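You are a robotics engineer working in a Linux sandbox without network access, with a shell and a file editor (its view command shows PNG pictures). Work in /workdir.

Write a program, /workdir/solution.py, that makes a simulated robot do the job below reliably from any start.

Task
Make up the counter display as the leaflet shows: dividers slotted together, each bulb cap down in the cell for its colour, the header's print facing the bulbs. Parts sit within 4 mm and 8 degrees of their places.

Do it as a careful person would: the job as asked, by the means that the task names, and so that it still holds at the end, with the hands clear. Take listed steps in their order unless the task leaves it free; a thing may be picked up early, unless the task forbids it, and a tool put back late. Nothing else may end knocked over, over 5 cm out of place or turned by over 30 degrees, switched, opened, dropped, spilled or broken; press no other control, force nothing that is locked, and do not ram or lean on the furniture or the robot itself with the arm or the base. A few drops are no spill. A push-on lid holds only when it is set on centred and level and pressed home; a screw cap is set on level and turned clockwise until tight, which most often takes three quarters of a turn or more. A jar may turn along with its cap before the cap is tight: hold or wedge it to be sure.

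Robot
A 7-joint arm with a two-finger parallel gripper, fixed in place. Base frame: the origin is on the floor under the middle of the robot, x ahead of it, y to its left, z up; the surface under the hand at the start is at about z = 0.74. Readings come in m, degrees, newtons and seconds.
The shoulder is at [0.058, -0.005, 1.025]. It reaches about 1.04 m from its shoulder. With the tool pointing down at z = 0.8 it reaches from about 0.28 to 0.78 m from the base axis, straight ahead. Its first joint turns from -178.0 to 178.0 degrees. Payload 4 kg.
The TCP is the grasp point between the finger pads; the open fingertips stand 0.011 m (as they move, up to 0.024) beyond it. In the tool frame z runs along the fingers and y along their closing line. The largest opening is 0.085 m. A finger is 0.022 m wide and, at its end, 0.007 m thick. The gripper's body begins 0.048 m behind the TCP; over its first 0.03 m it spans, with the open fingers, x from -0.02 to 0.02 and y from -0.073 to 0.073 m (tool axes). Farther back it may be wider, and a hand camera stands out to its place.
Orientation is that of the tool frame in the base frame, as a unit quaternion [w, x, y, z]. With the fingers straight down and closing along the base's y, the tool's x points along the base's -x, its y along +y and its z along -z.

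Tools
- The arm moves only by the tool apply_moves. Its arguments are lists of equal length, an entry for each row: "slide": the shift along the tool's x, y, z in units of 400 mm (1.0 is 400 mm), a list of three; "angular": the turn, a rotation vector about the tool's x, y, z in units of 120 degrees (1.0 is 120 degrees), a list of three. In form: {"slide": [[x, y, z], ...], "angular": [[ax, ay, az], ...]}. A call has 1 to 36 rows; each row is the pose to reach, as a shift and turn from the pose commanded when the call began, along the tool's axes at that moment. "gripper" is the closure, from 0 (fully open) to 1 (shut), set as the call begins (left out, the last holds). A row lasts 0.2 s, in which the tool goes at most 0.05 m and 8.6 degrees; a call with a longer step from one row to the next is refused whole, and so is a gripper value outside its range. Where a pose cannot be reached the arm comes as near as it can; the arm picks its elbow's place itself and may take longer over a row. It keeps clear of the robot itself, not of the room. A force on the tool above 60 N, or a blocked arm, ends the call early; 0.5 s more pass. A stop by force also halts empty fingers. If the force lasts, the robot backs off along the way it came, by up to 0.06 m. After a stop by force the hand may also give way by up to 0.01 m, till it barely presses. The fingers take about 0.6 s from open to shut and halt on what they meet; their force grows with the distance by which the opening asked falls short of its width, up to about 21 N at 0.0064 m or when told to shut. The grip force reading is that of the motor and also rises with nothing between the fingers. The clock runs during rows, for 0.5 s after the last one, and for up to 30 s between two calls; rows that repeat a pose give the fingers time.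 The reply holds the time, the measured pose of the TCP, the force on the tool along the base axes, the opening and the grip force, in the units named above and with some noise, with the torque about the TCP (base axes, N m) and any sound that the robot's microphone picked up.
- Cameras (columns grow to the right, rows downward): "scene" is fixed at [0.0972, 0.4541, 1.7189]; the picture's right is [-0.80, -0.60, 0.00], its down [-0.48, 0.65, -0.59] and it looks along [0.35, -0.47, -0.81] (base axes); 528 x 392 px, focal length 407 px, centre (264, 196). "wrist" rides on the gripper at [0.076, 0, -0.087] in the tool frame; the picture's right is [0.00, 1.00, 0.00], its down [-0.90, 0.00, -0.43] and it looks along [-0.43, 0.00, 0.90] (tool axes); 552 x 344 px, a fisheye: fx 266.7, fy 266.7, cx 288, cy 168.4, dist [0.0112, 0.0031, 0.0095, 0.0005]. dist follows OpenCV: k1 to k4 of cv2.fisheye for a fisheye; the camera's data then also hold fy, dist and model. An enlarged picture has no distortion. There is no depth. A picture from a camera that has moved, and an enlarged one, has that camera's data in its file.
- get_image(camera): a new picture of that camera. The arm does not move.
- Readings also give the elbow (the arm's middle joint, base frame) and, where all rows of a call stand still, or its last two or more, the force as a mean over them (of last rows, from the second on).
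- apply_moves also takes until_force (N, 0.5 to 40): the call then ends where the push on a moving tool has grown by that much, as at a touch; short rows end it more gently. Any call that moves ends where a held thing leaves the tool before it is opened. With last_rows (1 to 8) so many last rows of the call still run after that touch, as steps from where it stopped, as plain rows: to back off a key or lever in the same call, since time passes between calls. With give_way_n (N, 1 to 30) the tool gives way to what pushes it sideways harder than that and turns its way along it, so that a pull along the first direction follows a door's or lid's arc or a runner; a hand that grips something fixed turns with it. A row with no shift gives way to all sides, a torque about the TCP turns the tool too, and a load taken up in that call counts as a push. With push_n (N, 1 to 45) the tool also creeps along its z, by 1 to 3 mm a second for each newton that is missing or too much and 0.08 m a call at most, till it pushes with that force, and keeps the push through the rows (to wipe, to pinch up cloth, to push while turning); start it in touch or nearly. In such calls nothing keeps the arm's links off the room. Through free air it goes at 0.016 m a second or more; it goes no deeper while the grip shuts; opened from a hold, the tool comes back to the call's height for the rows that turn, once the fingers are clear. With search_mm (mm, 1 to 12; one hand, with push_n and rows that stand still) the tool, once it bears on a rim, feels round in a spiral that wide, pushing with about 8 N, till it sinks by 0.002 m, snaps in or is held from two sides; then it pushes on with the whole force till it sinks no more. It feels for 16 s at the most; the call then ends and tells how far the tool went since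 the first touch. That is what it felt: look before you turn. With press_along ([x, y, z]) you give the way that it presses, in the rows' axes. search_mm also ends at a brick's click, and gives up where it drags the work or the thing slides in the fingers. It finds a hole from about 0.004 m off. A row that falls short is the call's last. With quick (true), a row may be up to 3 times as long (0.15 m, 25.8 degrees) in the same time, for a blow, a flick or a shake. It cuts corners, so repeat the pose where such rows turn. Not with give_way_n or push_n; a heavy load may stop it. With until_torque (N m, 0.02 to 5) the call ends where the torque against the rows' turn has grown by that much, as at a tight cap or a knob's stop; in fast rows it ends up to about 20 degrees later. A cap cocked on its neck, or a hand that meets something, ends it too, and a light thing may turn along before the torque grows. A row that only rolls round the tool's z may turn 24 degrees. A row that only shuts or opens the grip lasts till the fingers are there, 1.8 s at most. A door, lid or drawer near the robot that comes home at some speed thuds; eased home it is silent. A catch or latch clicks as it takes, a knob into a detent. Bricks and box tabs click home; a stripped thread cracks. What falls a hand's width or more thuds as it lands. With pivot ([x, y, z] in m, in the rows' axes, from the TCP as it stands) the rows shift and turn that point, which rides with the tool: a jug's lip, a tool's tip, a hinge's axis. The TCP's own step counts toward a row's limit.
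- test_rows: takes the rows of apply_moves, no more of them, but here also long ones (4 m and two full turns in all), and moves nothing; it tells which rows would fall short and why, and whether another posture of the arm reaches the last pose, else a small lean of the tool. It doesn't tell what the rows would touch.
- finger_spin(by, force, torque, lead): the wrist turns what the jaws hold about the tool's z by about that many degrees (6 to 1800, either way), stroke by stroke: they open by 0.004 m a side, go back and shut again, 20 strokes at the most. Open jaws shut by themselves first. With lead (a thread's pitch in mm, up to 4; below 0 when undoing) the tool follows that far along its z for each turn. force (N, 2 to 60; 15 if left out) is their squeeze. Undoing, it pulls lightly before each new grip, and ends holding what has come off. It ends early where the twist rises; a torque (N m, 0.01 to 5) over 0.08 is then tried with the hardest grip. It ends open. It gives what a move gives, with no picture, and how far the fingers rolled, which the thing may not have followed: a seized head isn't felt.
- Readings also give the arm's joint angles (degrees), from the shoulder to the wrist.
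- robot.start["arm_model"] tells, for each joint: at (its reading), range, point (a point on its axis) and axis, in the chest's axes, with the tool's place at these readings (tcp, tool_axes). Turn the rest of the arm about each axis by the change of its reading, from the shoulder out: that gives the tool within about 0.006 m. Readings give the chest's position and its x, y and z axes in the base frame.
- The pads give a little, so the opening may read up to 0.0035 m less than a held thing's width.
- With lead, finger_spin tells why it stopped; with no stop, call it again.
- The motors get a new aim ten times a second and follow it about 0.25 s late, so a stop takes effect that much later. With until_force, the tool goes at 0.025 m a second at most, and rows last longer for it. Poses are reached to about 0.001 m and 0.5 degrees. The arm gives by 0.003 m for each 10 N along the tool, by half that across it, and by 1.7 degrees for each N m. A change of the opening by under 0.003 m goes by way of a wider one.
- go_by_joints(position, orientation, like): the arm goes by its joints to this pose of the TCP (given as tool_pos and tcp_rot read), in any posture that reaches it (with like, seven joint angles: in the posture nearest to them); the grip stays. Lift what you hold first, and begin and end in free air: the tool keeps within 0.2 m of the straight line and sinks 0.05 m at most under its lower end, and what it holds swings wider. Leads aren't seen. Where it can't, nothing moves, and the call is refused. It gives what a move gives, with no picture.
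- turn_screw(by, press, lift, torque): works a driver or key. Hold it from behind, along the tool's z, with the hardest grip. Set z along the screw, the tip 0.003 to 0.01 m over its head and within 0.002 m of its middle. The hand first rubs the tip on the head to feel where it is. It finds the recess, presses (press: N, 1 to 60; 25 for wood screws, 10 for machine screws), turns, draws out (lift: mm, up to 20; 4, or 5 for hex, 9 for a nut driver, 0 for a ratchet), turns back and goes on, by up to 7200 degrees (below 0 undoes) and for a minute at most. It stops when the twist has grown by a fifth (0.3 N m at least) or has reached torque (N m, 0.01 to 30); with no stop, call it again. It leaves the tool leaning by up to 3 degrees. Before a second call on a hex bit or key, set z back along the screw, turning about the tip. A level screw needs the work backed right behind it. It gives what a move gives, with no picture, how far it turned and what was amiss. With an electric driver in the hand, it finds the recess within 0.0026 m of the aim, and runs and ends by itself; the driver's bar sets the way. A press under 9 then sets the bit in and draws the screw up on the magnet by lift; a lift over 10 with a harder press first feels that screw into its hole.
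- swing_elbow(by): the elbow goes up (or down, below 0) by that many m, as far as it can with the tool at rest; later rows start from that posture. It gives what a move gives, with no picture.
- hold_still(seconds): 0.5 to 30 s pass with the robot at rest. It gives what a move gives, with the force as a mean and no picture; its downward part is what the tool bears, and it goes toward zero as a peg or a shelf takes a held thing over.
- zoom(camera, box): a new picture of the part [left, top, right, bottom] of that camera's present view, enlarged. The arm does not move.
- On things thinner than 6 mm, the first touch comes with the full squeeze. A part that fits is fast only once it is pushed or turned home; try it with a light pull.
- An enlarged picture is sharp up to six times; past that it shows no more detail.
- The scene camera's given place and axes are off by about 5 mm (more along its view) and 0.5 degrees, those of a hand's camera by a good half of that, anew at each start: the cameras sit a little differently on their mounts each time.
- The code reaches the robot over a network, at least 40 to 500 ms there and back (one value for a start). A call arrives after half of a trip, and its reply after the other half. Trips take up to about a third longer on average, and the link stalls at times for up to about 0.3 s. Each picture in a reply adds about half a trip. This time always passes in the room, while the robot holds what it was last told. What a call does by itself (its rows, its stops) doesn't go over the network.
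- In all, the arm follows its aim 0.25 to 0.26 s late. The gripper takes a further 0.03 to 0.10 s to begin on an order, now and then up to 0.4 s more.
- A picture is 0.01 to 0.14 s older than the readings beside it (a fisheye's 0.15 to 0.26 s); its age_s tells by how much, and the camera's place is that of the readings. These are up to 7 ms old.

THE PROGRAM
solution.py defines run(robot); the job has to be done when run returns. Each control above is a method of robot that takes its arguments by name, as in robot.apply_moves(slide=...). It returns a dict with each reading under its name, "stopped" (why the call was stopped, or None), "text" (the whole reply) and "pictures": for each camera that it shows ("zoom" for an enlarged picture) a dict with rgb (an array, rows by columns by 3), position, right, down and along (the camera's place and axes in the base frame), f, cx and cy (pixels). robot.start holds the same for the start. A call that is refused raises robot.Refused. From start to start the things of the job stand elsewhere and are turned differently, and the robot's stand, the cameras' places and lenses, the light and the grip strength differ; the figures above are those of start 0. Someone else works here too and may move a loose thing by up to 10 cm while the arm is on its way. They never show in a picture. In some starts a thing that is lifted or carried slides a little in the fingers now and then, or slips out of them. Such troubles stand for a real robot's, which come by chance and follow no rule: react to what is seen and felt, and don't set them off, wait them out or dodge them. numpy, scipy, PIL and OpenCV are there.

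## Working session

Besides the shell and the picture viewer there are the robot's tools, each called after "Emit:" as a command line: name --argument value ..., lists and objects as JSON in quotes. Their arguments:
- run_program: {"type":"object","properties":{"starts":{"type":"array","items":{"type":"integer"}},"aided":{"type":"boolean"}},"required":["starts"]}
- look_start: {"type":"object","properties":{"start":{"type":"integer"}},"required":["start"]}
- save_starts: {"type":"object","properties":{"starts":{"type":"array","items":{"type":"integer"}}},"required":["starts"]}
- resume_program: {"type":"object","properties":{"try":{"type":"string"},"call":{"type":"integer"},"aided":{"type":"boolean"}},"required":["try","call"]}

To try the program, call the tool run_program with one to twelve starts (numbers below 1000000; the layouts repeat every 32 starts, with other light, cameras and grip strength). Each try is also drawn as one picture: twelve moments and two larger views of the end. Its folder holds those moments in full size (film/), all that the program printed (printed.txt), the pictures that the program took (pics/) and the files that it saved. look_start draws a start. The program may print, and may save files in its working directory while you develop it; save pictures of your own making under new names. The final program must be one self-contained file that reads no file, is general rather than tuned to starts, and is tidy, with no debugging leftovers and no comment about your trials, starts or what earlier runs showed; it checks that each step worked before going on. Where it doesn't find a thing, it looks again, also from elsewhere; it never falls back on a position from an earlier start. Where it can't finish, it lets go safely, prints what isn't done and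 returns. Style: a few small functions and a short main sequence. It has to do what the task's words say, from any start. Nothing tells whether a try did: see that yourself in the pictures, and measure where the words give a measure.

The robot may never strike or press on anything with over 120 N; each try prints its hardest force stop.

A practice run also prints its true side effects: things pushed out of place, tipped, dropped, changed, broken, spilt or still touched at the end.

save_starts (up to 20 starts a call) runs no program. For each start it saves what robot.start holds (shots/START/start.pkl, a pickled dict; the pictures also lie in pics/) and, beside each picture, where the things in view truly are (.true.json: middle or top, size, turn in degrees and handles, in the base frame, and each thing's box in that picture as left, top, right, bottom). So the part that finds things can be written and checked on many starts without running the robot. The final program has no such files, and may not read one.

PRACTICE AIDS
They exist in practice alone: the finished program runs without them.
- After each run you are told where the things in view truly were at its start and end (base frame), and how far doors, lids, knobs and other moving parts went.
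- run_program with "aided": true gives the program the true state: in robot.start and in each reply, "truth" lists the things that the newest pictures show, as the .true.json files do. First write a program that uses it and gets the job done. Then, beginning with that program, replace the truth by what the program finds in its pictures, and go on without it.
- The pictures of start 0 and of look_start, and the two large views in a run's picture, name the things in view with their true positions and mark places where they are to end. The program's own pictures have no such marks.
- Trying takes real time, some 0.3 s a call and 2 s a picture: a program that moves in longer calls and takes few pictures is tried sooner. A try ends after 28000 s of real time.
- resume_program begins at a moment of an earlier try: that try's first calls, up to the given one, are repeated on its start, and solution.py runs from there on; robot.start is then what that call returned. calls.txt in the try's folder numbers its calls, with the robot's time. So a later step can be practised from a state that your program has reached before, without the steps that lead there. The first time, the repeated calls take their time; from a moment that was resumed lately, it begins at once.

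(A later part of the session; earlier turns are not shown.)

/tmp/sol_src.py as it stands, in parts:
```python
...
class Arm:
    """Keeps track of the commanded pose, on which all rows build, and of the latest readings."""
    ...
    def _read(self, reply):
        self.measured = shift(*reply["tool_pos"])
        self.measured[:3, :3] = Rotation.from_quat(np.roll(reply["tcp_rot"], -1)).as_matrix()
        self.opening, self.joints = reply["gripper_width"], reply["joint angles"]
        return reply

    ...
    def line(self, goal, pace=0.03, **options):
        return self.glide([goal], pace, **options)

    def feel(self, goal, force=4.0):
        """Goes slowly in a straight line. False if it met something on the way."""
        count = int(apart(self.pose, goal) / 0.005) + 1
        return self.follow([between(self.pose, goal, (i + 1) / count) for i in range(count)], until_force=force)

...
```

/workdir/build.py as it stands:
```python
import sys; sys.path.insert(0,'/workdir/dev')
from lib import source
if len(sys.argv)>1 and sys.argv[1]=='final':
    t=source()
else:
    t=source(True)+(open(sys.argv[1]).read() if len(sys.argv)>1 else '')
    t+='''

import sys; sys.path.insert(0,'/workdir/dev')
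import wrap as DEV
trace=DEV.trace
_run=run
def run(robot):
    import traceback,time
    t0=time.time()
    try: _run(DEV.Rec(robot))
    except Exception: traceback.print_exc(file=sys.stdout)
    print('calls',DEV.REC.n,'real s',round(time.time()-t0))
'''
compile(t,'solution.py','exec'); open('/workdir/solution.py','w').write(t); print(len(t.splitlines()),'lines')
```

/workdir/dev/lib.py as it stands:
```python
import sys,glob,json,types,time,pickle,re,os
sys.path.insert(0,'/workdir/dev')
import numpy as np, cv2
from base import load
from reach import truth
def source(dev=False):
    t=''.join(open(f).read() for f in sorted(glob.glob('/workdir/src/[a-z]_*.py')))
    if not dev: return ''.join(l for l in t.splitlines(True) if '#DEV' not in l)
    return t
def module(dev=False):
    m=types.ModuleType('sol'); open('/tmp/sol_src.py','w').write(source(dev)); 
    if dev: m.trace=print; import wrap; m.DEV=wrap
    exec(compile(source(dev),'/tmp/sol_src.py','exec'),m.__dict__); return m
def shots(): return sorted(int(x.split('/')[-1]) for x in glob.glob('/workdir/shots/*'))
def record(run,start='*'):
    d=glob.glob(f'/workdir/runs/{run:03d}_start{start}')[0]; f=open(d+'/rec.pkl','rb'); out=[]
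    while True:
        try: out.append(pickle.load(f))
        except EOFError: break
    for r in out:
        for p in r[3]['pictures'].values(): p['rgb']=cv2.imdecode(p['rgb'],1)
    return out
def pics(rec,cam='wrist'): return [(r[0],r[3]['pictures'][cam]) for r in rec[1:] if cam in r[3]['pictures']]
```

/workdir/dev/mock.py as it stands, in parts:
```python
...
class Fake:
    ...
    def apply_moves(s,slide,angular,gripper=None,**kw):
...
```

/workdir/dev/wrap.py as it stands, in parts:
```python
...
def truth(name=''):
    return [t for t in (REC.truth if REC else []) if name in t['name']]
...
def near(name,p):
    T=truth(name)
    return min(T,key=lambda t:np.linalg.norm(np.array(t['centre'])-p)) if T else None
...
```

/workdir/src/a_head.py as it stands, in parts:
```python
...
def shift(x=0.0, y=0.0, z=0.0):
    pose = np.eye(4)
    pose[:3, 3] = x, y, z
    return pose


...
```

```bash
cd /workdir; cut -c1-260 runs/012_start0/log.txt | sed 's/ j=\[.*\]//' | awk '{print}' | head -230
```

```text
  #1 apply_moves {'rows': 10} t=4.7 p=[0.5582, 0.0108, 0.998] F=[0.6, 0.1, 0.2] T=[0.0, 0.02, 0.04] w=0.0851 g=0.0  
  #2 get_image {'camera': 'wrist'} t=None p=None F=None T=None w=None g=None  taken
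   tray fit [ 0.0004 -0.0005  0.2882] [(22, 24), (23, 24), (0, 16), (15, 15), (139, 139)]
   tray fit [-0.0004 -0.0002  0.3129] [(17, 17), (16, 16), (24, 24), (24, 24), (139, 139)]
  #3 apply_moves {'rows': 6} t=8.9 p=[0.4849, 0.007, 0.9622] F=[-0.3, 0.0, 0.3] T=[0.02, 0.0, 0.0] w=0.0851 g=0.1  
  #4 get_image {'camera': 'wrist'} t=None p=None F=None T=None w=None g=None  taken
  #5 apply_moves {'rows': 15} t=13.5 p=[0.5628, -0.0533, 0.9499] F=[-0.2, 0.0, -0.2] T=[-0.01, 0.05, 0.01] w=0.0851 g=0.1  
  #6 get_image {'camera': 'wrist'} t=None p=None F=None T=None w=None g=None  taken
  #7 apply_moves {'rows': 18} t=18.7 p=[0.5287, 0.0337, 0.9308] F=[-0.5, 0.9, 0.8] T=[-0.01, 0.03, 0.0] w=0.0851 g=0.0  
  #8 get_image {'camera': 'wrist'} t=None p=None F=None T=None w=None g=None  taken
  #9 apply_moves {'rows': 15} t=23.3 p=[0.4841, -0.0169, 0.9615] F=[-0.5, 0.4, 0.4] T=[-0.01, 0.0, 0.0] w=0.0851 g=0.0  
  #10 get_image {'camera': 'wrist'} t=None p=None F=None T=None w=None g=None  taken
   tray fit [-0.0024  0.0033  0.083 ] [(77, 83), (78, 79), (90, 90), (75, 76), (564, 564)]
TRAY [ 0.5471 -0.0042] -89.60404021511468 [-0.0013  0.0046 -0.0002 -0.0539 -0.0223  0.0771]
  #11 apply_moves {'rows': 8} t=35.1 p=[0.6312, -0.1302, 0.9971] F=[-0.8, -0.3, 0.6] T=[0.04, 0.0, 0.01] w=0.0851 g=0.0  
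  #12 get_image {'camera': 'wrist'} t=None p=None F=None T=None w=None g=None  taken
PLAN grybbgryybgr
GRIP (np.float64(-0.052000000000000005), 0, 0, 0, 0) 4.3466425626523995
  #13 apply_moves {'rows': 13} t=39.6 p=[0.5897, 0.2974, 0.9517] F=[-0.5, 0.0, 0.3] T=[0.03, 0.02, 0.01] w=0.0851 g=0.0  
  #14 get_image {'camera': 'wrist'} t=None p=None F=None T=None w=None g=None  taken
   card fit [-0.0001 -0.0003 -1.3408] 51 68 [0 0 0 0 0 0 0 0 0 0 0 0] [0 0 0 0 0 0 0 0 0 0 0 0]
   rack 0.6099729
GRIP (np.float64(-0.052000000000000005), 0, 0, 0, 0) 4.324660615348441
  #15 apply_moves {'gripper': 0.776, 'rows': 8} t=43.4 p=[0.5893, 0.3602, 0.8315] F=[0.1, 0.0, -0.2] T=[0.01, -0.03, -0.02] w=0.0187 g=0.1  
  #16 get_image {'camera': 'wrist'} t=None p=None F=None T=None w=None g=None  taken
   card fit [0.0018 0.0001 0.3272] 30 30 [0 0 0 0 0 0 1 1 1 1 1 1] [0 0 0 0 0 0 1 1 1 1 1 1]
   TRUE card err mm [-1.7  0.2  0. ] yaw 0.0 tilt 0
  #17 apply_moves {'until_force': 4.0, 'rows': 9} t=46.8 p=[0.5878, 0.3584, 0.7876] F=[-0.9, -0.5, 0.0] T=[0.02, 0.01, -0.01] w=0.0187 g=0.1  
  #18 apply_moves {'gripper': 1.0, 'rows': 1} t=48.1 p=[0.5879, 0.3586, 0.7881] F=[0.4, -0.1, 0.1] T=[-0.01, 0.0, 0.02] w=0.0024 g=16.2  
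  #19 apply_moves {'rows': 7} t=50.5 p=[0.588, 0.3595, 0.8179] F=[0.1, 0.1, -0.7] T=[0.0, 0.0, -0.01] w=0.0024 g=15.9  
  #20 apply_moves {'rows': 16} t=54.7 p=[0.5775, 0.0493, 0.8681] F=[-0.2, -0.4, 0.6] T=[0.01, 0.01, -0.01] w=0.0024 g=15.7  
  #21 get_image {'camera': 'wrist'} t=None p=None F=None T=None w=None g=None  taken
   tray fit [ 0.0007  0.0006 -0.0492] [(18, 18), (1, 1), (14, 14), (24, 24), (92, 93)]
   card fit [-0.0002  0.0003  0.309 ] 18 22 [0 0 0 0 0 0 1 1 1 1 1 1] [0 0 0 0 0 0 1 1 1 1 1 1]
   held [-0.0002  0.0003 -0.    ] tray [0.0007 0.0006]
   TRUE held divider moved in hand mm (tool axes) [ 1.4 -0.3  1. ] left after look [ 1.2 -0.5  1. ] tilt 0
  #22 apply_moves {'until_force': 4.0, 'rows': 9} t=58.3 p=[0.5785, 0.0478, 0.8233] F=[0.2, -0.6, 1.3] T=[-0.04, 0.04, 0.01] w=0.0024 g=15.0  
  #23 apply_moves {'rows': 2} t=59.6 p=[0.5774, 0.0466, 0.8231] F=[0.7, -0.5, -0.1] T=[-0.01, 0.01, 0.0] w=0.0024 g=14.9  
  #24 apply_moves {'rows': 2} t=61.0 p=[0.5789, 0.0475, 0.8231] F=[0.1, 1.1, -0.3] T=[-0.01, 0.03, -0.04] w=0.0024 g=15.5  
  #25 apply_moves {'rows': 2} t=62.4 p=[0.5788, 0.047, 0.8229] F=[-0.3, -0.1, 0.1] T=[-0.02, 0.0, -0.03] w=0.0024 g=15.5  
  #26 apply_moves {'until_force': 4.0, 'rows': 6} t=64.7 p=[0.5788, 0.0473, 0.8019] F=[0.4, 0.0, 0.1] T=[0.09, 0.01, -0.01] w=0.0024 g=15.9 stopped in row 6: the force on the tool changed by as much as was asked; the commanded 
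   short of seat 0.0006832192447003838
  #27 apply_moves {'gripper': 0.847, 'rows': 1} t=66.1 p=[0.5789, 0.0473, 0.8018] F=[-0.3, 0.5, 0.0] T=[0.03, 0.01, 0.03] w=0.0128 g=0.1  
  #28 apply_moves {'rows': 5} t=68.1 p=[0.5782, 0.0475, 0.8521] F=[0.0, 0.2, -0.4] T=[0.0, -0.01, 0.01] w=0.0128 g=0.1  
GRIP (np.float64(-0.052000000000000005), 0, 0, 21, 0) 17.279719389445717
  #29 apply_moves {'rows': 12} t=72.9 p=[0.6164, 0.2871, 0.9523] F=[0.1, -0.2, -0.3] T=[-0.01, -0.03, 0.0] w=0.0128 g=0.1  
  #30 get_image {'camera': 'wrist'} t=None p=None F=None T=None w=None g=None  taken
   card fit [-0.0053 -0.0013  0.3611] 38 38 [1 1 1 1 1 1 0 0 0 0 0 0] [1 1 1 1 1 1 0 0 0 0 0 0]
   rack 0.6611879
  #31 apply_moves {'gripper': 0.776, 'rows': 11} t=77.1 p=[0.6025, 0.3592, 0.8278] F=[-0.3, 0.4, -0.2] T=[0.02, 0.02, -0.01] w=0.0188 g=0.1  
  #32 get_image {'camera': 'wrist'} t=None p=None F=None T=None w=None g=None  taken
   card fit [ 0.0007  0.0011 -0.0526] 15 15 [0 0 0 0 0 0 1 1 1 1 1 1] [0 0 0 0 0 0 1 1 1 1 1 1]
   TRUE card err mm [-1.3  0.4  0. ] yaw 0.0 tilt 0
  #33 apply_moves {'until_force': 4.0, 'rows': 10} t=80.7 p=[0.6196, 0.3578, 0.7855] F=[0.2, -0.4, -0.7] T=[0.0, 0.0, 0.01] w=0.0188 g=0.1  
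  #34 apply_moves {'gripper': 1.0, 'rows': 1} t=82.0 p=[0.6192, 0.3584, 0.7871] F=[-3.5, -1.5, 4.5] T=[0.04, 0.37, 0.13] w=0.0029 g=16.3  
  #35 apply_moves {'rows': 7} t=84.3 p=[0.6201, 0.3574, 0.8152] F=[0.3, -1.2, 0.5] T=[0.02, 0.0, -0.01] w=0.0023 g=16.0  
  #36 apply_moves {'rows': 16} t=88.5 p=[0.5167, 0.0471, 0.8662] F=[0.5, 0.3, -0.8] T=[-0.01, 0.02, 0.0] w=0.0023 g=15.7  
  #37 get_image {'camera': 'wrist'} t=None p=None F=None T=None w=None g=None  taken
   tray fit [-0.0005 -0.0002  0.066 ] [(10, 15), (0, 0), (18, 18), (24, 24), (93, 93)]
   card fit [0.0012 0.0001 0.2168] 18 20 [0 0 0 0 0 0 1 1 1 1 1 1] [0 0 0 0 0 0 1 1 1 1 1 1]
   held [0.0012 0.0001 0.    ] tray [-0.0005 -0.0002]
   TRUE held divider moved in hand mm (tool axes) [ 0.9 -0.2  0. ] left after look [ 2.2 -0.4  0. ] tilt 1
  #38 apply_moves {'until_force': 4.0, 'rows': 9} t=92.1 p=[0.5164, 0.0485, 0.8226] F=[0.1, -0.3, -0.4] T=[0.01, -0.01, 0.03] w=0.0023 g=15.7  
  #39 apply_moves {'until_force': 4.0, 'rows': 6} t=94.5 p=[0.516, 0.0486, 0.8014] F=[0.1, -1.3, 1.1] T=[-0.02, -0.02, -0.05] w=0.0023 g=15.3 stopped in row 6: the force on the tool changed by as much as was asked; the command
   short of seat 0.00018321924470054984
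  #40 apply_moves {'gripper': 0.847, 'rows': 1} t=95.8 p=[0.5161, 0.0486, 0.8014] F=[0.4, 0.3, 0.1] T=[0.0, -0.04, 0.01] w=0.0128 g=0.0  
  #41 apply_moves {'rows': 5} t=97.7 p=[0.5158, 0.0484, 0.8519] F=[0.0, 0.4, -0.2] T=[0.0, -0.01, 0.0] w=0.0128 g=0.0  
GRIP (-0.014, 0, 0, 0, 180) 3.0767330022627863
  #42 apply_moves {'rows': 12} t=101.4 p=[0.543, 0.2846, 0.9522] F=[0.8, -0.4, -0.2] T=[0.02, 0.01, -0.01] w=0.0128 g=0.1  
  #43 get_image {'camera': 'wrist'} t=None p=None F=None T=None w=None g=None  taken
   card fit [-0.0013 -0.001  -0.3886] 43 80 [1 1 1 1 1 1 1 1 1 1 1 1] [1 1 1 1 1 1 1 1 1 1 1 1]
   rack 0.6166239
  #44 apply_moves {'gripper': 0.776, 'rows': 8} t=105.1 p=[0.5461, 0.3221, 0.8327] F=[0.0, -0.3, -0.1] T=[-0.01, 0.01, 0.01] w=0.0189 g=0.0  
  #45 get_image {'camera': 'wrist'} t=None p=None F=None T=None w=None g=None  taken
   card fit [0.0004 0.0005 0.1263] 44 42 [0 0 0 0 0 0 1 1 1 1 1 1] [0 0 0 0 0 0 1 1 1 1 1 1]
   TRUE card err mm [-1.2 -0.1  0. ] yaw -0.8 tilt 0
  #46 apply_moves {'until_force': 4.0, 'rows': 10} t=108.7 p=[0.5472, 0.3204, 0.7862] F=[-0.3, 0.4, -0.4] T=[0.01, 0.01, -0.03] w=0.0189 g=0.0  
  #47 apply_moves {'gripper': 1.0, 'rows': 1} t=110.0 p=[0.547, 0.3207, 0.7866] F=[-0.3, 0.4, -0.1] T=[0.02, -0.02, -0.02] w=0.0024 g=16.0  
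  #48 apply_moves {'rows': 7} t=112.3 p=[0.5465, 0.3206, 0.8169] F=[-0.5, -0.2, 0.6] T=[-0.04, -0.04, -0.01] w=0.0024 g=15.6  
  #49 apply_moves {'rows': 20} t=117.4 p=[0.5616, 0.0572, 0.8674] F=[-0.5, 0.7, -0.3] T=[0.03, 0.02, 0.01] w=0.0024 g=15.9  
  #50 get_image {'camera': 'wrist'} t=None p=None F=None T=None w=None g=None  taken
   tray fit [-0.0004 -0.0004 -0.0341] [(7, 7), (23, 23), (24, 24), (21, 21), (124, 126)]
   card fit [-0.0004  0.0001  0.2199] 29 30 [0 0 0 0 0 0 1 1 1 1 1 1] [0 0 0 0 0 0 1 1 1 1 1 1]
   held [-0.0004  0.0001 -0.    ] tray [-0.0004 -0.0004]
   TRUE held divider moved in hand mm (tool axes) [ 1.1 -0.3 -1.1] left after look [ 0.7 -0.3 -1.1] tilt 0
  #51 apply_moves {'until_force': 4.0, 'rows': 8} t=120.8 p=[0.5601, 0.058, 0.8309] F=[-0.6, -0.6, -0.2] T=[0.0, 0.0, 0.02] w=0.0024 g=16.0  
  #52 apply_moves {'until_force': 4.0, 'rows': 7} t=123.4 p=[0.5597, 0.0585, 0.8007] F=[-1.0, -0.3, 0.5] T=[-0.01, -0.03, 0.01] w=0.0024 g=15.0 stopped in row 7: the force on the tool changed by as much as was asked; the commanded
   short of seat -0.0005167807552995951
  #53 apply_moves {'gripper': 0.847, 'rows': 1} t=124.7 p=[0.5598, 0.0585, 0.8006] F=[0.2, 0.5, 1.3] T=[0.03, 0.01, -0.03] w=0.0128 g=0.1  
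  #54 apply_moves {'rows': 5} t=126.7 p=[0.5601, 0.0591, 0.8503] F=[0.3, 0.2, 0.0] T=[-0.04, -0.01, -0.01] w=0.0128 g=0.0  
GRIP (-0.014, 0, 0, 0, 180) 2.9141335057829307
  #55 apply_moves {'rows': 18} t=131.4 p=[0.504, 0.2854, 0.9524] F=[-0.6, -0.1, 0.2] T=[-0.01, 0.0, 0.02] w=0.0128 g=0.0  
  #56 get_image {'camera': 'wrist'} t=None p=None F=None T=None w=None g=None  taken
   card fit [ 0.0079 -0.0009  0.272 ] 51 80 [1 1 1 1 1 1 1 1 1 1 1 1] [1 1 1 1 1 1 1 1 1 1 1 1]
   rack 0.5931563
  #57 apply_moves {'gripper': 0.776, 'rows': 8} t=135.1 p=[0.5052, 0.3226, 0.8331] F=[0.2, -0.1, 0.6] T=[-0.04, -0.03, -0.04] w=0.019 g=0.1  
  #58 get_image {'camera': 'wrist'} t=None p=None F=None T=None w=None g=None  taken
   card fit [ 0.0005 -0.0001 -0.0916] 44 42 [0 0 0 0 0 0 1 1 1 1 1 1] [0 0 0 0 0 0 1 1 1 1 1 1]
   TRUE card err mm [-1.1 -0.3  0. ] yaw 0.2 tilt 0
  #59 apply_moves {'until_force': 4.0, 'rows': 10} t=138.7 p=[0.5055, 0.3221, 0.7864] F=[0.0, 1.5, 0.3] T=[0.02, 0.03, -0.02] w=0.019 g=0.1  
  #60 apply_moves {'gripper': 1.0, 'rows': 1} t=140.0 p=[0.5052, 0.3224, 0.7877] F=[-0.3, 0.1, -0.4] T=[0.03, 0.04, -0.02] w=0.0023 g=15.9  
  #61 apply_moves {'rows': 7} t=142.3 p=[0.5054, 0.3223, 0.8164] F=[0.5, -0.7, -0.6] T=[0.03, -0.02, -0.01] w=0.0023 g=15.0  
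  #62 apply_moves {'rows': 20} t=147.2 p=[0.5612, -0.003, 0.8665] F=[1.0, 0.3, -0.5] T=[-0.01, 0.03, -0.03] w=0.0023 g=15.6  
  #63 get_image {'camera': 'wrist'} t=None p=None F=None T=None w=None g=None  taken
   tray fit [ 0.0004 -0.0004  0.0356] [(3, 3), (23, 23), (24, 24), (24, 24), (124, 127)]
   card fit [0.0004 0.0002 0.2906] 26 30 [0 0 0 0 0 0 1 1 1 1 1 1] [0 0 0 0 0 0 1 1 1 1 1 1]
   held [0.0004 0.0002 0.    ] tray [ 0.0004 -0.0004]
   TRUE held divider moved in hand mm (tool axes) [ 0.4 -1.1  0.5] left after look [ 0.8 -1.3  0.5] tilt 0
  #64 apply_moves {'until_force': 4.0, 'rows': 8} t=150.6 p=[0.5616, -0.0043, 0.831] F=[-0.5, 0.0, -0.7] T=[-0.01, 0.02, 0.01] w=0.0023 g=15.2  
  #65 apply_moves {'rows': 2} t=151.9 p=[0.5615, -0.0045, 0.8315] F=[0.0, -0.6, 1.1] T=[-0.02, -0.03, 0.02] w=0.0023 g=15.4  
  #66 apply_moves {'rows': 2} t=153.2 p=[0.56, -0.004, 0.8316] F=[-0.6, -0.7, -0.1] T=[0.0, -0.01, 0.01] w=0.0023 g=15.8  
  #67 apply_moves {'rows': 2} t=154.5 p=[0.5618, -0.0042, 0.8305] F=[0.3, 0.0, -0.1] T=[-0.04, 0.02, -0.02] w=0.0023 g=15.5  
  #68 apply_moves {'until_force': 4.0, 'rows': 7} t=157.1 p=[0.5619, -0.0036, 0.8016] F=[0.1, -0.1, 0.3] T=[-0.01, 0.0, 0.03] w=0.0023 g=16.2 stopped in row 7: the force on the tool changed by as much as was asked; the commanded p
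   short of seat 0.0003832192447005278
  #69 apply_moves {'gripper': 0.847, 'rows': 1} t=158.4 p=[0.5619, -0.0036, 0.8016] F=[0.8, 0.3, 0.2] T=[0.02, 0.0, -0.06] w=0.0129 g=0.0  
  #70 apply_moves {'rows': 5} t=160.3 p=[0.5609, -0.0036, 0.8519] F=[-0.6, -0.2, -0.2] T=[-0.01, -0.01, 0.0] w=0.0129 g=0.1  
GRIP (-0.014, 0, 0, 0, 180) 2.7537700935717164
  #71 apply_moves {'rows': 18} t=165.0 p=[0.4611, 0.2862, 0.9523] F=[0.3, -0.2, -0.1] T=[-0.02, 0.01, 0.01] w=0.0129 g=0.0  
  #72 get_image {'camera': 'wrist'} t=None p=None F=None T=None w=None g=None  taken
   card fit [ 0.0037 -0.      0.0028] 55 80 [1 1 1 1 1 1 1 1 1 1 1 1] [1 1 1 1 1 1 1 1 1 1 1 1]
   rack 0.48456475
  #73 apply_moves {'gripper': 0.776, 'rows': 8} t=168.6 p=[0.4626, 0.3228, 0.8327] F=[0.8, 0.4, 0.4] T=[0.0, 0.0, 0.0] w=0.0191 g=0.1  
  #74 get_image {'camera': 'wrist'} t=None p=None F=None T=None w=None g=None  taken
   card fit [ 0.0004 -0.0003 -0.1076] 44 44 [0 0 0 0 0 0 1 1 1 1 1 1] [0 0 0 0 0 0 1 1 1 1 1 1]
   TRUE card err mm [-0.9 -0.1  0. ] yaw 0.2 tilt 0
  #75 apply_moves {'until_force': 4.0, 'rows': 10} t=172.2 p=[0.462, 0.3239, 0.7864] F=[0.8, 0.2, 0.3] T=[0.01, 0.01, -0.01] w=0.0191 g=0.1  
  #76 apply_moves {'gripper': 1.0, 'rows': 1} t=173.6 p=[0.462, 0.3237, 0.7863] F=[0.2, -0.3, -0.1] T=[-0.02, -0.06, -0.04] w=0.0026 g=15.3  
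  #77 apply_moves {'rows': 7} t=176.0 p=[0.4617, 0.3233, 0.8169] F=[-0.9, -0.7, -0.3] T=[0.0, -0.01, -0.02] w=0.0026 g=15.2  
  #78 apply_moves {'rows': 20} t=181.0 p=[0.56, -0.0654, 0.8666] F=[-0.2, -0.2, -0.4] T=[0.01, -0.01, 0.01] w=0.0026 g=15.3  
  #79 get_image {'camera': 'wrist'} t=None p=None F=None T=None w=None g=None  taken
   tray fit [-0.    -0.     0.034] [(8, 8), (21, 21), (24, 24), (22, 22), (111, 116)]
   card fit [0.0005 0.0001 0.2281] 30 30 [0 0 0 0 0 0 1 1 1 1 1 1] [0 0 0 0 0 0 1 1 1 1 1 1]
   held [0.0005 0.0001 0.    ] tray [-0. -0.]
   TRUE held divider moved in hand mm (tool axes) [ 0.8 -0.3 -1.3] left after look [ 1.2 -0.4 -1.3] tilt 0
  #80 apply_moves {'until_force': 4.0, 'rows': 8} t=184.6 p=[0.5622, -0.0656, 0.8312] F=[0.5, 0.1, 0.5] T=[0.07, 0.09, 0.0] w=0.0026 g=15.1  
  #81 apply_moves {'rows': 2} t=185.8 p=[0.5608, -0.066, 0.8309] F=[1.1, -0.6, -0.1] T=[-0.01, 0.02, 0.03] w=0.0026 g=15.2  
  #82 apply_moves {'rows': 2} t=187.2 p=[0.5618, -0.0669, 0.8308] F=[0.8, 0.2, -0.4] T=[0.02, 0.0, -0.03] w=0.0026 g=15.6  
  #83 apply_moves {'rows': 2} t=188.5 p=[0.5612, -0.066, 0.8319] F=[-0.5, 0.7, -0.6] T=[-0.05, 0.01, 0.0] w=0.0026 g=15.8  
  #84 apply_moves {'until_force': 4.0, 'rows': 7} t=191.2 p=[0.5616, -0.0656, 0.8] F=[0.3, 1.2, -1.2] T=[-0.04, -0.04, 0.01] w=0.0026 g=16.0 stopped in row 7: the force on the tool changed by as much as was asked; the commanded po
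   short of seat -0.001216780755299296
  #85 apply_moves {'gripper': 0.847, 'rows': 1} t=192.6 p=[0.5615, -0.0655, 0.8] F=[0.2, -0.1, 0.2] T=[-0.02, 0.0, 0.04] w=0.0131 g=0.0  
  #86 apply_moves {'rows': 5} t=194.5 p=[0.5623, -0.0655, 0.8507] F=[-0.2, -0.4, 0.1] T=[0.0, -0.01, -0.02] w=0.0131 g=0.0  
  #87 apply_moves {'rows': 13} t=198.2 p=[0.4794, -0.308, 1.0543] F=[0.3, -0.5, -0.7] T=[-0.01, -0.02, 0.01] w=0.0131 g=0.1  
  #88 get_image {'camera': 'wrist'} t=None p=None F=None T=None w=None g=None  taken
BULBS [('y', [0.648, -0.212, 0.791]), ('g', [0.372, -0.409, 0.791]), ('r', [0.326, -0.254, 0.791]), ('r', [0.41, -0.213, 0.791]), ('r', [0.473, -0.212, 0.791]), ('y', [0.586, -0.468, 0.791]), ('y', [0.349, -0.104, 0.791]), ('g', [0.307, -0.333, 0.791]), ('g', 
  #89 apply_moves {'rows': 9} t=203.1 p=[0.2692, -0.4754, 1.0554] F=[0.3, -0.5, -0.2] T=[0.0, 0.0, 0.02] w=0.0131 g=0.0  
  #90 get_image {'camera': 'wrist'} t=None p=None F=None T=None w=None g=None  taken
BULBS [('y', [0.648, -0.212, 0.791]), ('r', [0.41, -0.213, 0.791]), ('r', [0.473, -0.212, 0.791]), ('y', [0.586, -0.468, 0.791]), ('y', [0.349, -0.104, 0.791]), ('g', [0.638, -0.277, 0.791]), ('b', [0.653, -0.402, 0.791]), ('b', [0.474, -0.338, 0.791]), ('r', 
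  #91 apply_moves {'rows': 14} t=208.7 p=[0.5723, -0.1015, 1.0573] F=[0.8, 0.4, -0.5] T=[0.0, -0.02, 0.03] w=0.0131 g=0.1  
  #92 get_image {'camera': 'wrist'} t=None p=None F=None T=None w=None g=None  taken
BULBS [('y', [0.586, -0.468, 0.791]), ('b', [0.653, -0.402, 0.791]), ('b', [0.474, -0.338, 0.791]), ('g', [0.368, -0.409, 0.791]), ('g', [0.305, -0.332, 0.791]), ('r', [0.327, -0.254, 0.791]), ('r', [0.41, -0.216, 0.791]), ('r', [0.474, -0.215, 0.791]), ('y', 
  #93 apply_moves {'rows': 18} t=215.2 p=[0.4106, -0.3842, 1.0557] F=[-0.4, -0.8, -0.3] T=[0.02, 0.0, -0.03] w=0.0131 g=0.0  
  #94 apply_moves {'rows': 18} t=219.8 p=[0.15, -0.511, 1.0562] F=[0.3, 0.4, -0.1] T=[0.0, -0.01, -0.03] w=0.0131 g=0.0  
  #95 get_image {'camera': 'wrist'} t=None p=None F=None T=None w=None g=None  taken
BULBS [('y', [0.586, -0.468, 0.791]), ('b', [0.653, -0.402, 0.791]), ('b', [0.474, -0.338, 0.791]), ('g', [0.368, -0.409, 0.791]), ('r', [0.41, -0.216, 0.791]), ('r', [0.474, -0.215, 0.791]), ('y', [0.647, -0.213, 0.791]), ('g', [0.64, -0.276, 0.791]), ('r', [
  #96 apply_moves {'rows': 8} t=225.6 p=[0.3595, -0.4252, 1.055] F=[-0.2, -0.4, 0.3] T=[0.02, -0.01, 0.02] w=0.0131 g=0.0  
  #97 get_image {'camera': 'wrist'} t=None p=None F=None T=None w=None g=None  taken
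BULBS [('b', [0.653, -0.402, 0.791]), ('g', [0.64, -0.276, 0.791]), ('r', [0.325, -0.253, 0.791]), ('r', [0.412, -0.209, 0.791]), ('r', [0.475, -0.21, 0.791]), ('y', [0.585, -0.468, 0.791]), ('y', [0.644, -0.212, 0.791]), ('y', [0.349, -0.103, 0.791]), ('g', [
GRIP (75, 0, 225) 0.8770190112124567
  #98 apply_moves {'rows': 11} t=231.5 p=[0.6472, -0.2509, 0.9588] F=[-0.6, 0.3, -0.2] T=[0.01, 0.0, 0.02] w=0.0131 g=0.2  
  #99 get_image {'camera': 'wrist'} t=None p=None F=None T=None w=None g=None  taken
  #100 apply_moves {'gripper': 0.176, 'rows': 6} t=235.2 p=[0.6384, -0.2763, 0.8649] F=[-0.1, -0.4, -0.2] T=[0.0, 0.03, -0.02] w=0.0707 g=0.1  
  #101 get_image {'camera': 'wrist'} t=None p=None F=None T=None w=None g=None  taken
   TRUE bulb err mm fit [-0.3 -1.6  2.4] high [-0.1  0.2 -1. ] found 0.92 tilt 0
  #102 apply_moves {'until_force': 4.0, 'rows': 12} t=239.2 p=[0.6391, -0.2763, 0.8051] F=[0.2, 0.2, -0.3] T=[0.0, 0.02, 0.04] w=0.0707 g=0.0  
  #103 apply_moves {'gripper': 1.0, 'rows': 1} t=241.3 p=[0.6396, -0.2765, 0.8058] F=[-0.9, 0.8, 1.8] T=[0.04, -0.02, 0.02] w=0.0448 g=20.6  
  #104 apply_moves {'rows': 6} t=243.4 p=[0.6396, -0.2771, 0.8352] F=[-0.2, 0.7, 0.2] T=[0.01, 0.05, 0.02] w=0.0448 g=20.9  
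  #105 apply_moves {'rows': 16} t=247.7 p=[0.6086, 0.0896, 0.8924] F=[-0.7, -0.7, 0.1] T=[-0.03, -0.01, 0.0] w=0.0448 g=20.7  
  #106 get_image {'camera': 'wrist'} t=None p=None F=None T=None w=None g=None  taken
   tray fit [-0.0004  0.0011 -0.0636] [(12, 21), (14, 14), (13, 13), (6, 8), (111, 115)]
   globe 0.6875
   held [ 0.0025  0.     -0.004 ] tray [-0.0004  0.0011]
   TRUE held bulb moved in hand mm (tool axes) [ 0.2 -0.3  1.6] left after look [ 2.8 -0.3 -2.4] tilt 0
  #107 apply_moves {'until_force': 4.0, 'rows': 12} t=251.9 p=[0.6106, 0.0878, 0.8344] F=[0.1, 0.5, -0.2] T=[0.01, 0.0, 0.0] w=0.0448 g=21.2  
  #108 apply_moves {'rows': 2} t=253.2 p=[0.6105, 0.0877, 0.8342] F=[0.0, 0.5, -0.2] T=[0.0, 0.0, -0.01] w=0.0448 g=20.8  
  #109 apply_moves {'until_force': 4.0, 'rows': 6} t=255.3 p=[0.6108, 0.0883, 0.8203] F=[-0.2, 0.4, -0.3] T=[0.03, 0.01, -0.02] w=0.0448 g=21.7 stopped in row 5: the force on the tool changed by as much as was asked; the commande
   short of seat 0.00832534493484749
  #110 apply_moves {'rows': 4} t=257.0 p=[0.6114, 0.0883, 0.8354] F=[0.6, -0.5, -1.4] T=[0.02, -0.03, 0.0] w=0.0448 g=21.0  
  #111 apply_moves {'rows': 5} t=259.0 p=[0.6116, 0.0875, 0.8961] F=[0.1, 0.0, 0.0] T=[-0.01, -0.03, -0.02] w=0.0448 g=20.7  
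  #112 get_image {'camera': 'wrist'} t=None p=None F=None T=None w=None g=None  taken
   tray fit [ 0.0001 -0.     -0.0034] [(14, 20), (15, 15), (14, 14), (4, 9), (114, 119)]
   globe 0.6875
   held [-0.0002  0.      0.0002] tray [ 0.0001 -0.    ]
   TRUE held bulb moved in hand mm (tool axes) [ 2.7 -0.5 -2. ] left after look [ 2.5 -0.5 -1.8] tilt 0
  #113 apply_moves {'until_force': 4.0, 'rows': 13} t=263.4 p=[0.6108, 0.0871, 0.8344] F=[-0.2, 0.6, 0.2] T=[-0.02, 0.01, 0.0] w=0.0448 g=21.2  
  #114 apply_moves {'rows': 2} t=264.7 p=[0.6115, 0.0877, 0.8337] F=[0.7, 0.5, -0.3] T=[0.0, 0.01, 0.03] w=0.0448 g=21.0  
  #115 apply_moves {'rows': 2} t=266.0 p=[0.6103, 0.0882, 0.8336] F=[-0.9, 0.5, 0.2] T=[0.0, 0.01, 0.0] w=0.0448 g=20.9  
  #116 apply_moves {'rows': 2} t=267.6 p=[0.6108, 0.0874, 0.8335] F=[-0.1, 0.3, -1.0] T=[-0.01, 0.01, 0.02] w=0.0448 g=21.0  
  #117 apply_moves {'until_force': 4.0, 'rows': 6} t=269.5 p=[0.611, 0.0884, 0.8207] F=[0.5, 0.6, 0.5] T=[-0.01, 0.07, 0.03] w=0.0448 g=21.1 stopped in row 5: the force on the tool changed by as much as was asked; the commanded p
   short of seat 0.008933807240608549
  #118 apply_moves {'rows': 4} t=271.3 p=[0.6111, 0.0882, 0.8359] F=[1.1, -0.1, -0.7] T=[0.01, -0.02, -0.03] w=0.0448 g=20.5  
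  #119 apply_moves {'rows': 5} t=273.2 p=[0.6107, 0.0875, 0.8958] F=[-0.3, -0.2, -0.2] T=[-0.01, -0.04, -0.01] w=0.0448 g=20.8  
  #120 get_image {'camera': 'wrist'} t=None p=None F=None T=None w=None g=None  taken
   tray fit [-0.     -0.0001 -0.0056] [(18, 20), (14, 14), (14, 14), (6, 9), (116, 120)]
   globe 0.6875
   held [-0.0001 -0.0001  0.    ] tray [-0.     -0.0001]
   TRUE held bulb moved in hand mm (tool axes) [ 2.5 -0.6 -2.3] left after look [ 2.5 -0.6 -2.3] tilt 0
  #121 apply_moves {'until_force': 4.0, 'rows': 13} t=277.6 p=[0.6115, 0.0879, 0.834] F=[0.4, -0.2, 0.3] T=[0.0, 0.01, -0.01] w=0.0448 g=20.9  
  #122 apply_moves {'rows': 2} t=278.9 p=[0.6106, 0.087, 0.8345] F=[-1.0, 0.0, 0.3] T=[0.04, -0.02, 0.0] w=0.0448 g=20.7  
  #123 apply_moves {'rows': 2} t=280.2 p=[0.6105, 0.0876, 0.8329] F=[-0.5, -0.1, -0.2] T=[-0.02, -0.01, 0.01] w=0.0448 g=20.5  
  #124 apply_moves {'rows': 2} t=281.5 p=[0.6103, 0.0877, 0.8338] F=[-0.2, -1.1, -0.3] T=[0.02, 0.01, 0.01] w=0.0448 g=20.5  
  #125 apply_moves {'until_force': 4.0, 'rows': 6} t=283.5 p=[0.6109, 0.0884, 0.8205] F=[-1.4, -0.7, 1.6] T=[-0.03, 0.02, 0.0] w=0.0448 g=20.5 stopped in row 6: the force on the tool changed by as much as was asked; the commanded
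   short of seat 0.008750439910383045
  #126 apply_moves {'rows': 4} t=285.2 p=[0.6103, 0.0876, 0.8357] F=[0.1, -0.3, 0.1] T=[0.03, 0.0, 0.0] w=0.0448 g=20.9  
  #127 apply_moves {'rows': 5} t=287.1 p=[0.6102, 0.0868, 0.8962] F=[-1.0, 0.4, 0.5] T=[0.0, -0.01, -0.03] w=0.0448 g=21.1  
  #128 get_image {'camera': 'wrist'} t=None p=None F=None T=None w=None g=None  taken
   tray fit [-0.      0.0001  0.0039] [(16, 20), (15, 15), (14, 14), (5, 8), (116, 121)]
   globe 0.75
   held [-0.0002  0.      0.0003] tray [-0.      0.0001]
   TRUE held bulb moved in hand mm (tool axes) [ 2.2 -1.  -2.7] left after look [ 1.9 -1.  -2.4] tilt 0
  #129 apply_moves {'until_force': 4.0, 'rows': 13} t=291.6 p=[0.61, 0.0883, 0.8333] F=[-0.3, -0.1, -1.1] T=[-0.02, -0.02, 0.0] w=0.0448 g=20.6  
  #130 apply_moves {'rows': 2} t=292.9 p=[0.6104, 0.0882, 0.8334] F=[-0.1, -0.2, 0.4] T=[0.0, -0.02, 0.01] w=0.0448 g=21.2  
  #131 apply_moves {'rows': 2} t=294.2 p=[0.6111, 0.0871, 0.8336] F=[-0.3, -0.3, 0.7] T=[0.0, 0.01, 0.01] w=0.0448 g=20.9  
  #132 apply_moves {'rows': 2} t=295.5 p=[0.6106, 0.0879, 0.8336] F=[0.1, 0.0, -0.6] T=[-0.03, -0.06, 0.01] w=0.0448 g=20.7  
  #133 apply_moves {'until_force': 4.0, 'rows': 6} t=297.5 p=[0.6105, 0.0885, 0.8205] F=[-0.1, 0.3, 0.7] T=[0.03, 0.02, 0.0] w=0.0448 g=20.8 stopped in row 5: the force on the tool changed by as much as was asked; the commanded p
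   short of seat 0.009022038675150945
  #134 apply_moves {'rows': 4} t=299.2 p=[0.6112, 0.0883, 0.8354] F=[0.0, 0.4, 0.0] T=[0.01, 0.01, -0.01] w=0.0448 g=21.1  
  #135 apply_moves {'rows': 5} t=301.1 p=[0.6114, 0.0873, 0.8956] F=[0.3, -1.0, -0.8] T=[0.0, 0.01, 0.0] w=0.0448 g=21.5  
  #136 get_image {'camera': 'wrist'} t=None p=None F=None T=None w=None g=None  taken
   tray fit [-0.    -0.     0.006] [(11, 20), (15, 15), (14, 14), (5, 8), (113, 117)]
   globe 0.7291666666666666
   held [ 0.0001 -0.     -0.0001] tray [-0. -0.]
   TRUE held bulb moved in hand mm (tool axes) [ 1.6 -0.1 -2. ] left after look [ 1.7 -0.  -2.1] tilt 0
  #137 apply_moves {'until_force': 4.0, 'rows': 13} t=305.5 p=[0.6105, 0.0878, 0.8331] F=[0.0, 0.1, 0.2] T=[0.0, -0.01, 0.01] w=0.0448 g=20.6  
  #138 apply_moves {'until_force': 4.0, 'rows': 6} t=307.6 p=[0.6108, 0.0888, 0.8202] F=[-0.2, -0.2, 1.1] T=[-0.01, 0.01, 0.03] w=0.0448 g=21.2 stopped in row 6: the force on the tool changed by as much as was asked; the commande
   short of seat 0.008605575130456455
  #139 apply_moves {'rows': 4} t=309.2 p=[0.6101, 0.0876, 0.8357] F=[-0.2, -0.7, -0.2] T=[0.01, 0.0, -0.01] w=0.0448 g=20.3  
```

View /workdir/runs/012_start0/film.png

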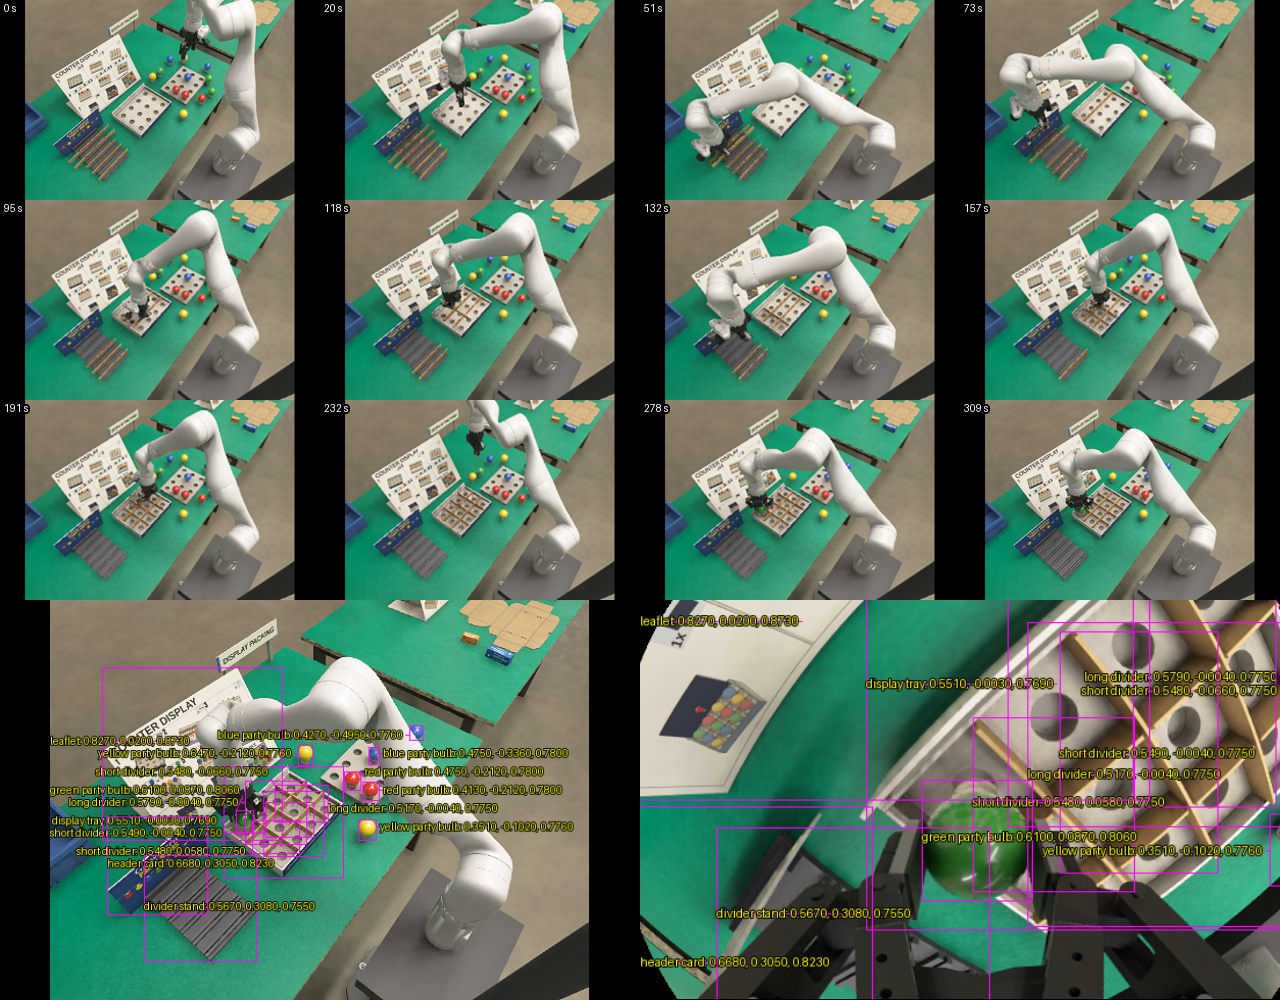

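```bash
cd /workdir; cat > dev/t_b.py <<'E'
from lib import *
S=module(); globals().update({k:v for k,v in vars(S).items() if not k.startswith('__') and k!='truth'})
rec=record(12); P=dict(pics(rec))
ims=[]
for n,(x0,y0) in ((101,(208,90)),(106,(208,130))):
    im=P[n]['rgb'][y0:y0+160,x0:x0+160]; ims.append(cv2.resize(im,None,fx=4,fy=4,interpolation=cv2.INTER_CUBIC))
cv2.imwrite('v/a.png',np.hstack(ims)[...,::-1])
print([t for t in rec[106][3]['truth'] if 'green' in t['name']][0])
E
python dev/t_b.py
```

```text
{'name': 'green party bulb', 'centre': [0.306, -0.331, 0.776], 'size': [0.045, 0.045, 0.073], 'yaw': -177.0, 'tilt': 0, 'foot_top_z': [0.74, 0.812]}
```

View /workdir/v/a.png

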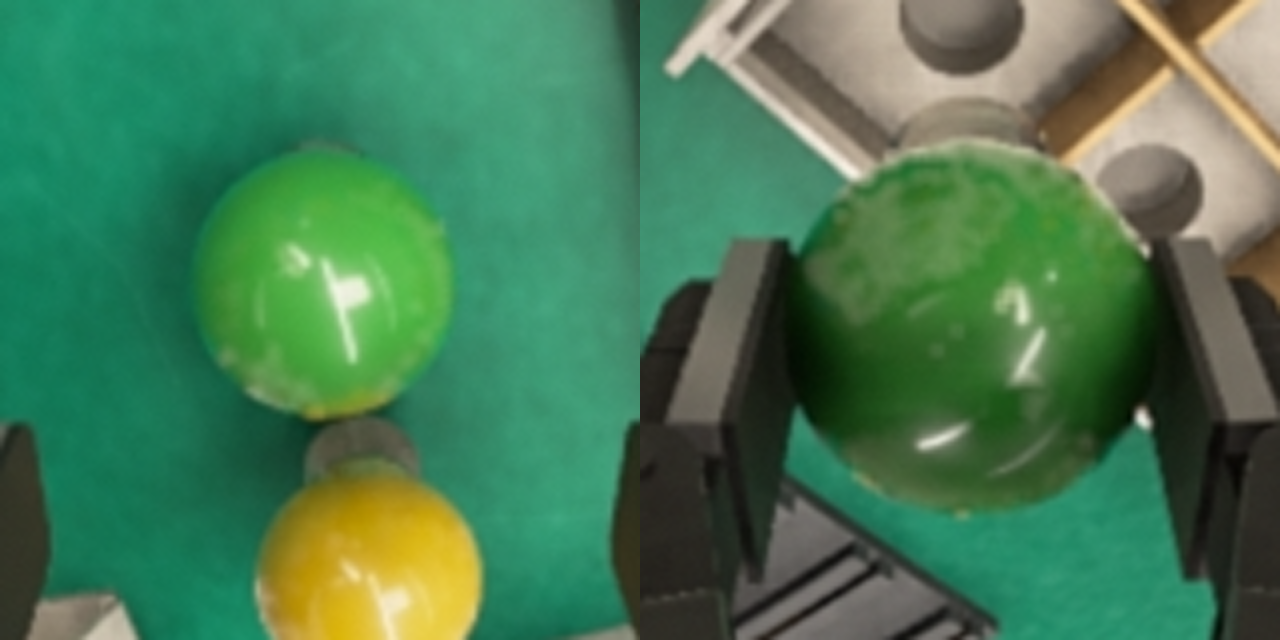

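```bash
cd /workdir; cat > dev/x_scan.py <<'E'


def run(robot):
    arm=Arm(robot); R=arm.pose.copy(); R[:3,3]=0
    def at(x,y,z): return shift(x,y,z)@R
    cx,cy=0.6093,0.0900
    def tr():
        arm.robot.get_image(camera='wrist'); b=DEV.near('bulb',arm.measured[:3,3]); t=DEV.truth('tray')[0]
        return b['centre'],b['tilt'],t['centre'],t['yaw']
    for dx,dy in [(0,0),(1,0),(2,0),(3,0),(-1,0),(-2,0),(-3,0),(0,1),(0,2),(0,3),(0,-1),(0,-2),(0,-3)]:
        arm.line(at(cx+dx/1000,cy+dy/1000,0.832)); a=arm.measured[:3,3].copy()
        arm.feel(at(cx+dx/1000,cy+dy/1000,0.803),5.0)
        print(dx,dy,((a[:2]-[cx,cy])*1000).round(1),((arm.measured[:3,3]-[cx,cy,0.81])*1000).round(1),tr() if dx in(0,3,-3) and dy in(0,3,-3) else '')
        arm.line(shift(z=0.832-arm.pose[2,3])@arm.pose)
    for dx,dy in [(3,0),(0,-4)]:
        arm.line(at(cx+dx/1000,cy+dy/1000,0.832)); arm.feel(at(cx+dx/1000,cy+dy/1000,0.803),3.0)
        r=robot.apply_moves(slide=[[0,0,0]]*4,angular=[[0,0,0]]*4,push_n=8,search_mm=5); arm._read(r); arm.pose=arm.measured
        print('search',dx,dy,((arm.measured[:3,3]-[cx,cy,0.81])*1000).round(1),r['stopped'],r['clock'],tr()); print(r['text'][-500:] if 0 else '')
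        arm.line(shift(z=0.832-arm.pose[2,3])@arm.pose)
E
python build.py dev/x_scan.py
```

```text
965 lines
```

Emit:
resume_program --try "012_start0" --call 110 --aided true

```text
start 0: the program ran to its end; ended at 350 s after 54 calls; force stops 0; side effects: cd green2 is still touched; picture: runs/013_start0/film.png
truly, at the start (base frame, m): display tray middle [0.551, -0.004, 0.769], turned -90.0 degrees; long divider middle [0.588, 0.308, 0.761], turned -91.0 degrees; long divider middle [0.63, 0.307, 0.761], turned -91.0 degrees; short divider middle [0.462, 0.311, 0.761], turned -91.0 degrees; short divider middle [0.504, 0.31, 0.761], turned -91.0 degrees; short divider middle [0.546, 0.309, 0.761], turned -91.0 degrees; header card middle [0.669, 0.306, 0.823], turned -91.0 degrees; yellow party bulb middle [0.586, -0.468, 0.776], turned -158.0 degrees; blue party bulb middle [0.653, -0.403, 0.776], turned -90.0 degrees; green party bulb middle [0.306, -0.331, 0.776], turned -177.0 degrees; red party bulb middle [0.327, -0.252, 0.776], turned -65.0 degrees; blue party bulb middle [0.475, -0.336, 0.78], turned -90.0 degrees; green party bulb middle [0.369, -0.408, 0.776], turned 4.0 degrees; red party bulb middle [0.475, -0.212, 0.78], turned -90.0 degrees; yellow party bulb middle [0.351, -0.102, 0.776], turned 152.0 degrees; green party bulb middle [0.639, -0.277, 0.776], turned 79.0 degrees
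truly, at the end (base frame, m): display tray middle [0.548, -0.005, 0.769], turned -89.0 degrees; long divider middle [0.576, -0.005, 0.775], turned -89.0 degrees; long divider middle [0.514, -0.006, 0.775], turned -89.0 degrees; short divider middle [0.546, -0.068, 0.775], turned -179.0 degrees; short divider middle [0.545, -0.006, 0.775], turned -179.0 degrees; short divider middle [0.544, 0.056, 0.775], turned -179.0 degrees; header card middle [0.669, 0.306, 0.823], turned -91.0 degrees; blue party bulb middle [0.475, -0.336, 0.78], turned -90.0 degrees; red party bulb middle [0.475, -0.212, 0.78], turned -90.0 degrees; yellow party bulb middle [0.351, -0.102, 0.776], turned 152.0 degrees; green party bulb middle [0.607, 0.086, 0.804], turned 140.0 degrees; red party bulb middle [0.413, -0.212, 0.78], turned -90.0 degrees; yellow party bulb middle [0.647, -0.212, 0.776], turned 90.0 degrees; blue party bulb middle [0.427, -0.495, 0.776], turned 25.0 degrees; leaflet middle [0.827, 0.02, 0.873], turned -93.0 degrees; divider stand middle [0.567, 0.308, 0.755], turned -91.0 degrees
0 0 [ 0.4 -0.3] [ 0.3 -0.4 -1.7] ([0.609, 0.09, 0.78], 0, [0.551, -0.003, 0.769], -90.0)
1 0 [0.7 0.2] [ 0.8  0.5 -1.7] 
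2 0 [ 2.1 -0.1] [1.6 0.  9.1] 
3 0 [ 3.3 -0.6] [ 2.9 -0.7  9.8] ([0.612, 0.089, 0.792], 1, [0.551, -0.003, 0.769], -90.0)
-1 0 [-0.3  0. ] [-0.1  0.3 -1.8] 
-2 0 [-1.8  0.4] [-1.5 -0.2  7.7] 
-3 0 [-3.9  0.2] [-3.7  0.9 -1.8] ([0.606, 0.091, 0.78], 1, [0.549, -0.004, 0.769], -89.0)
0 1 [0.3 0.7] [-0.9  0.2  9.8] 
0 2 [0.2 2.1] [-0.1  2.3 10.6] 
0 3 [1.1 2.7] [ 0.6  3.2 11.3] ([0.61, 0.093, 0.794], 1, [0.549, -0.004, 0.769], -89.0)
0 -1 [ 0.5 -1.5] [-0.1 -1.1 10.6] 
0 -2 [ 0.5 -2. ] [ 0.1 -2.2 11.2] 
0 -3 [ 0.4 -3. ] [ 0.  -2.8 10.9] ([0.609, 0.087, 0.793], 1, [0.549, -0.004, 0.769], -89.0)
search 3 0 [-1.4 -1.6 -1.6] stopped in row 4: it sank and bears again, or is held from two sides; the commanded pose is now the measured one 337.1 ([0.607, 0.089, 0.78], 3, [0.549, -0.004, 0.769], -89.0)

search 0 -4 [-1.8 -3.8 -1.9] stopped in row 4: it sank and bears again, or is held from two sides; the commanded pose is now the measured one 347.7 ([0.607, 0.087, 0.781], 6, [0.548, -0.005, 0.769], -89.0)

calls 54 real s 95
```

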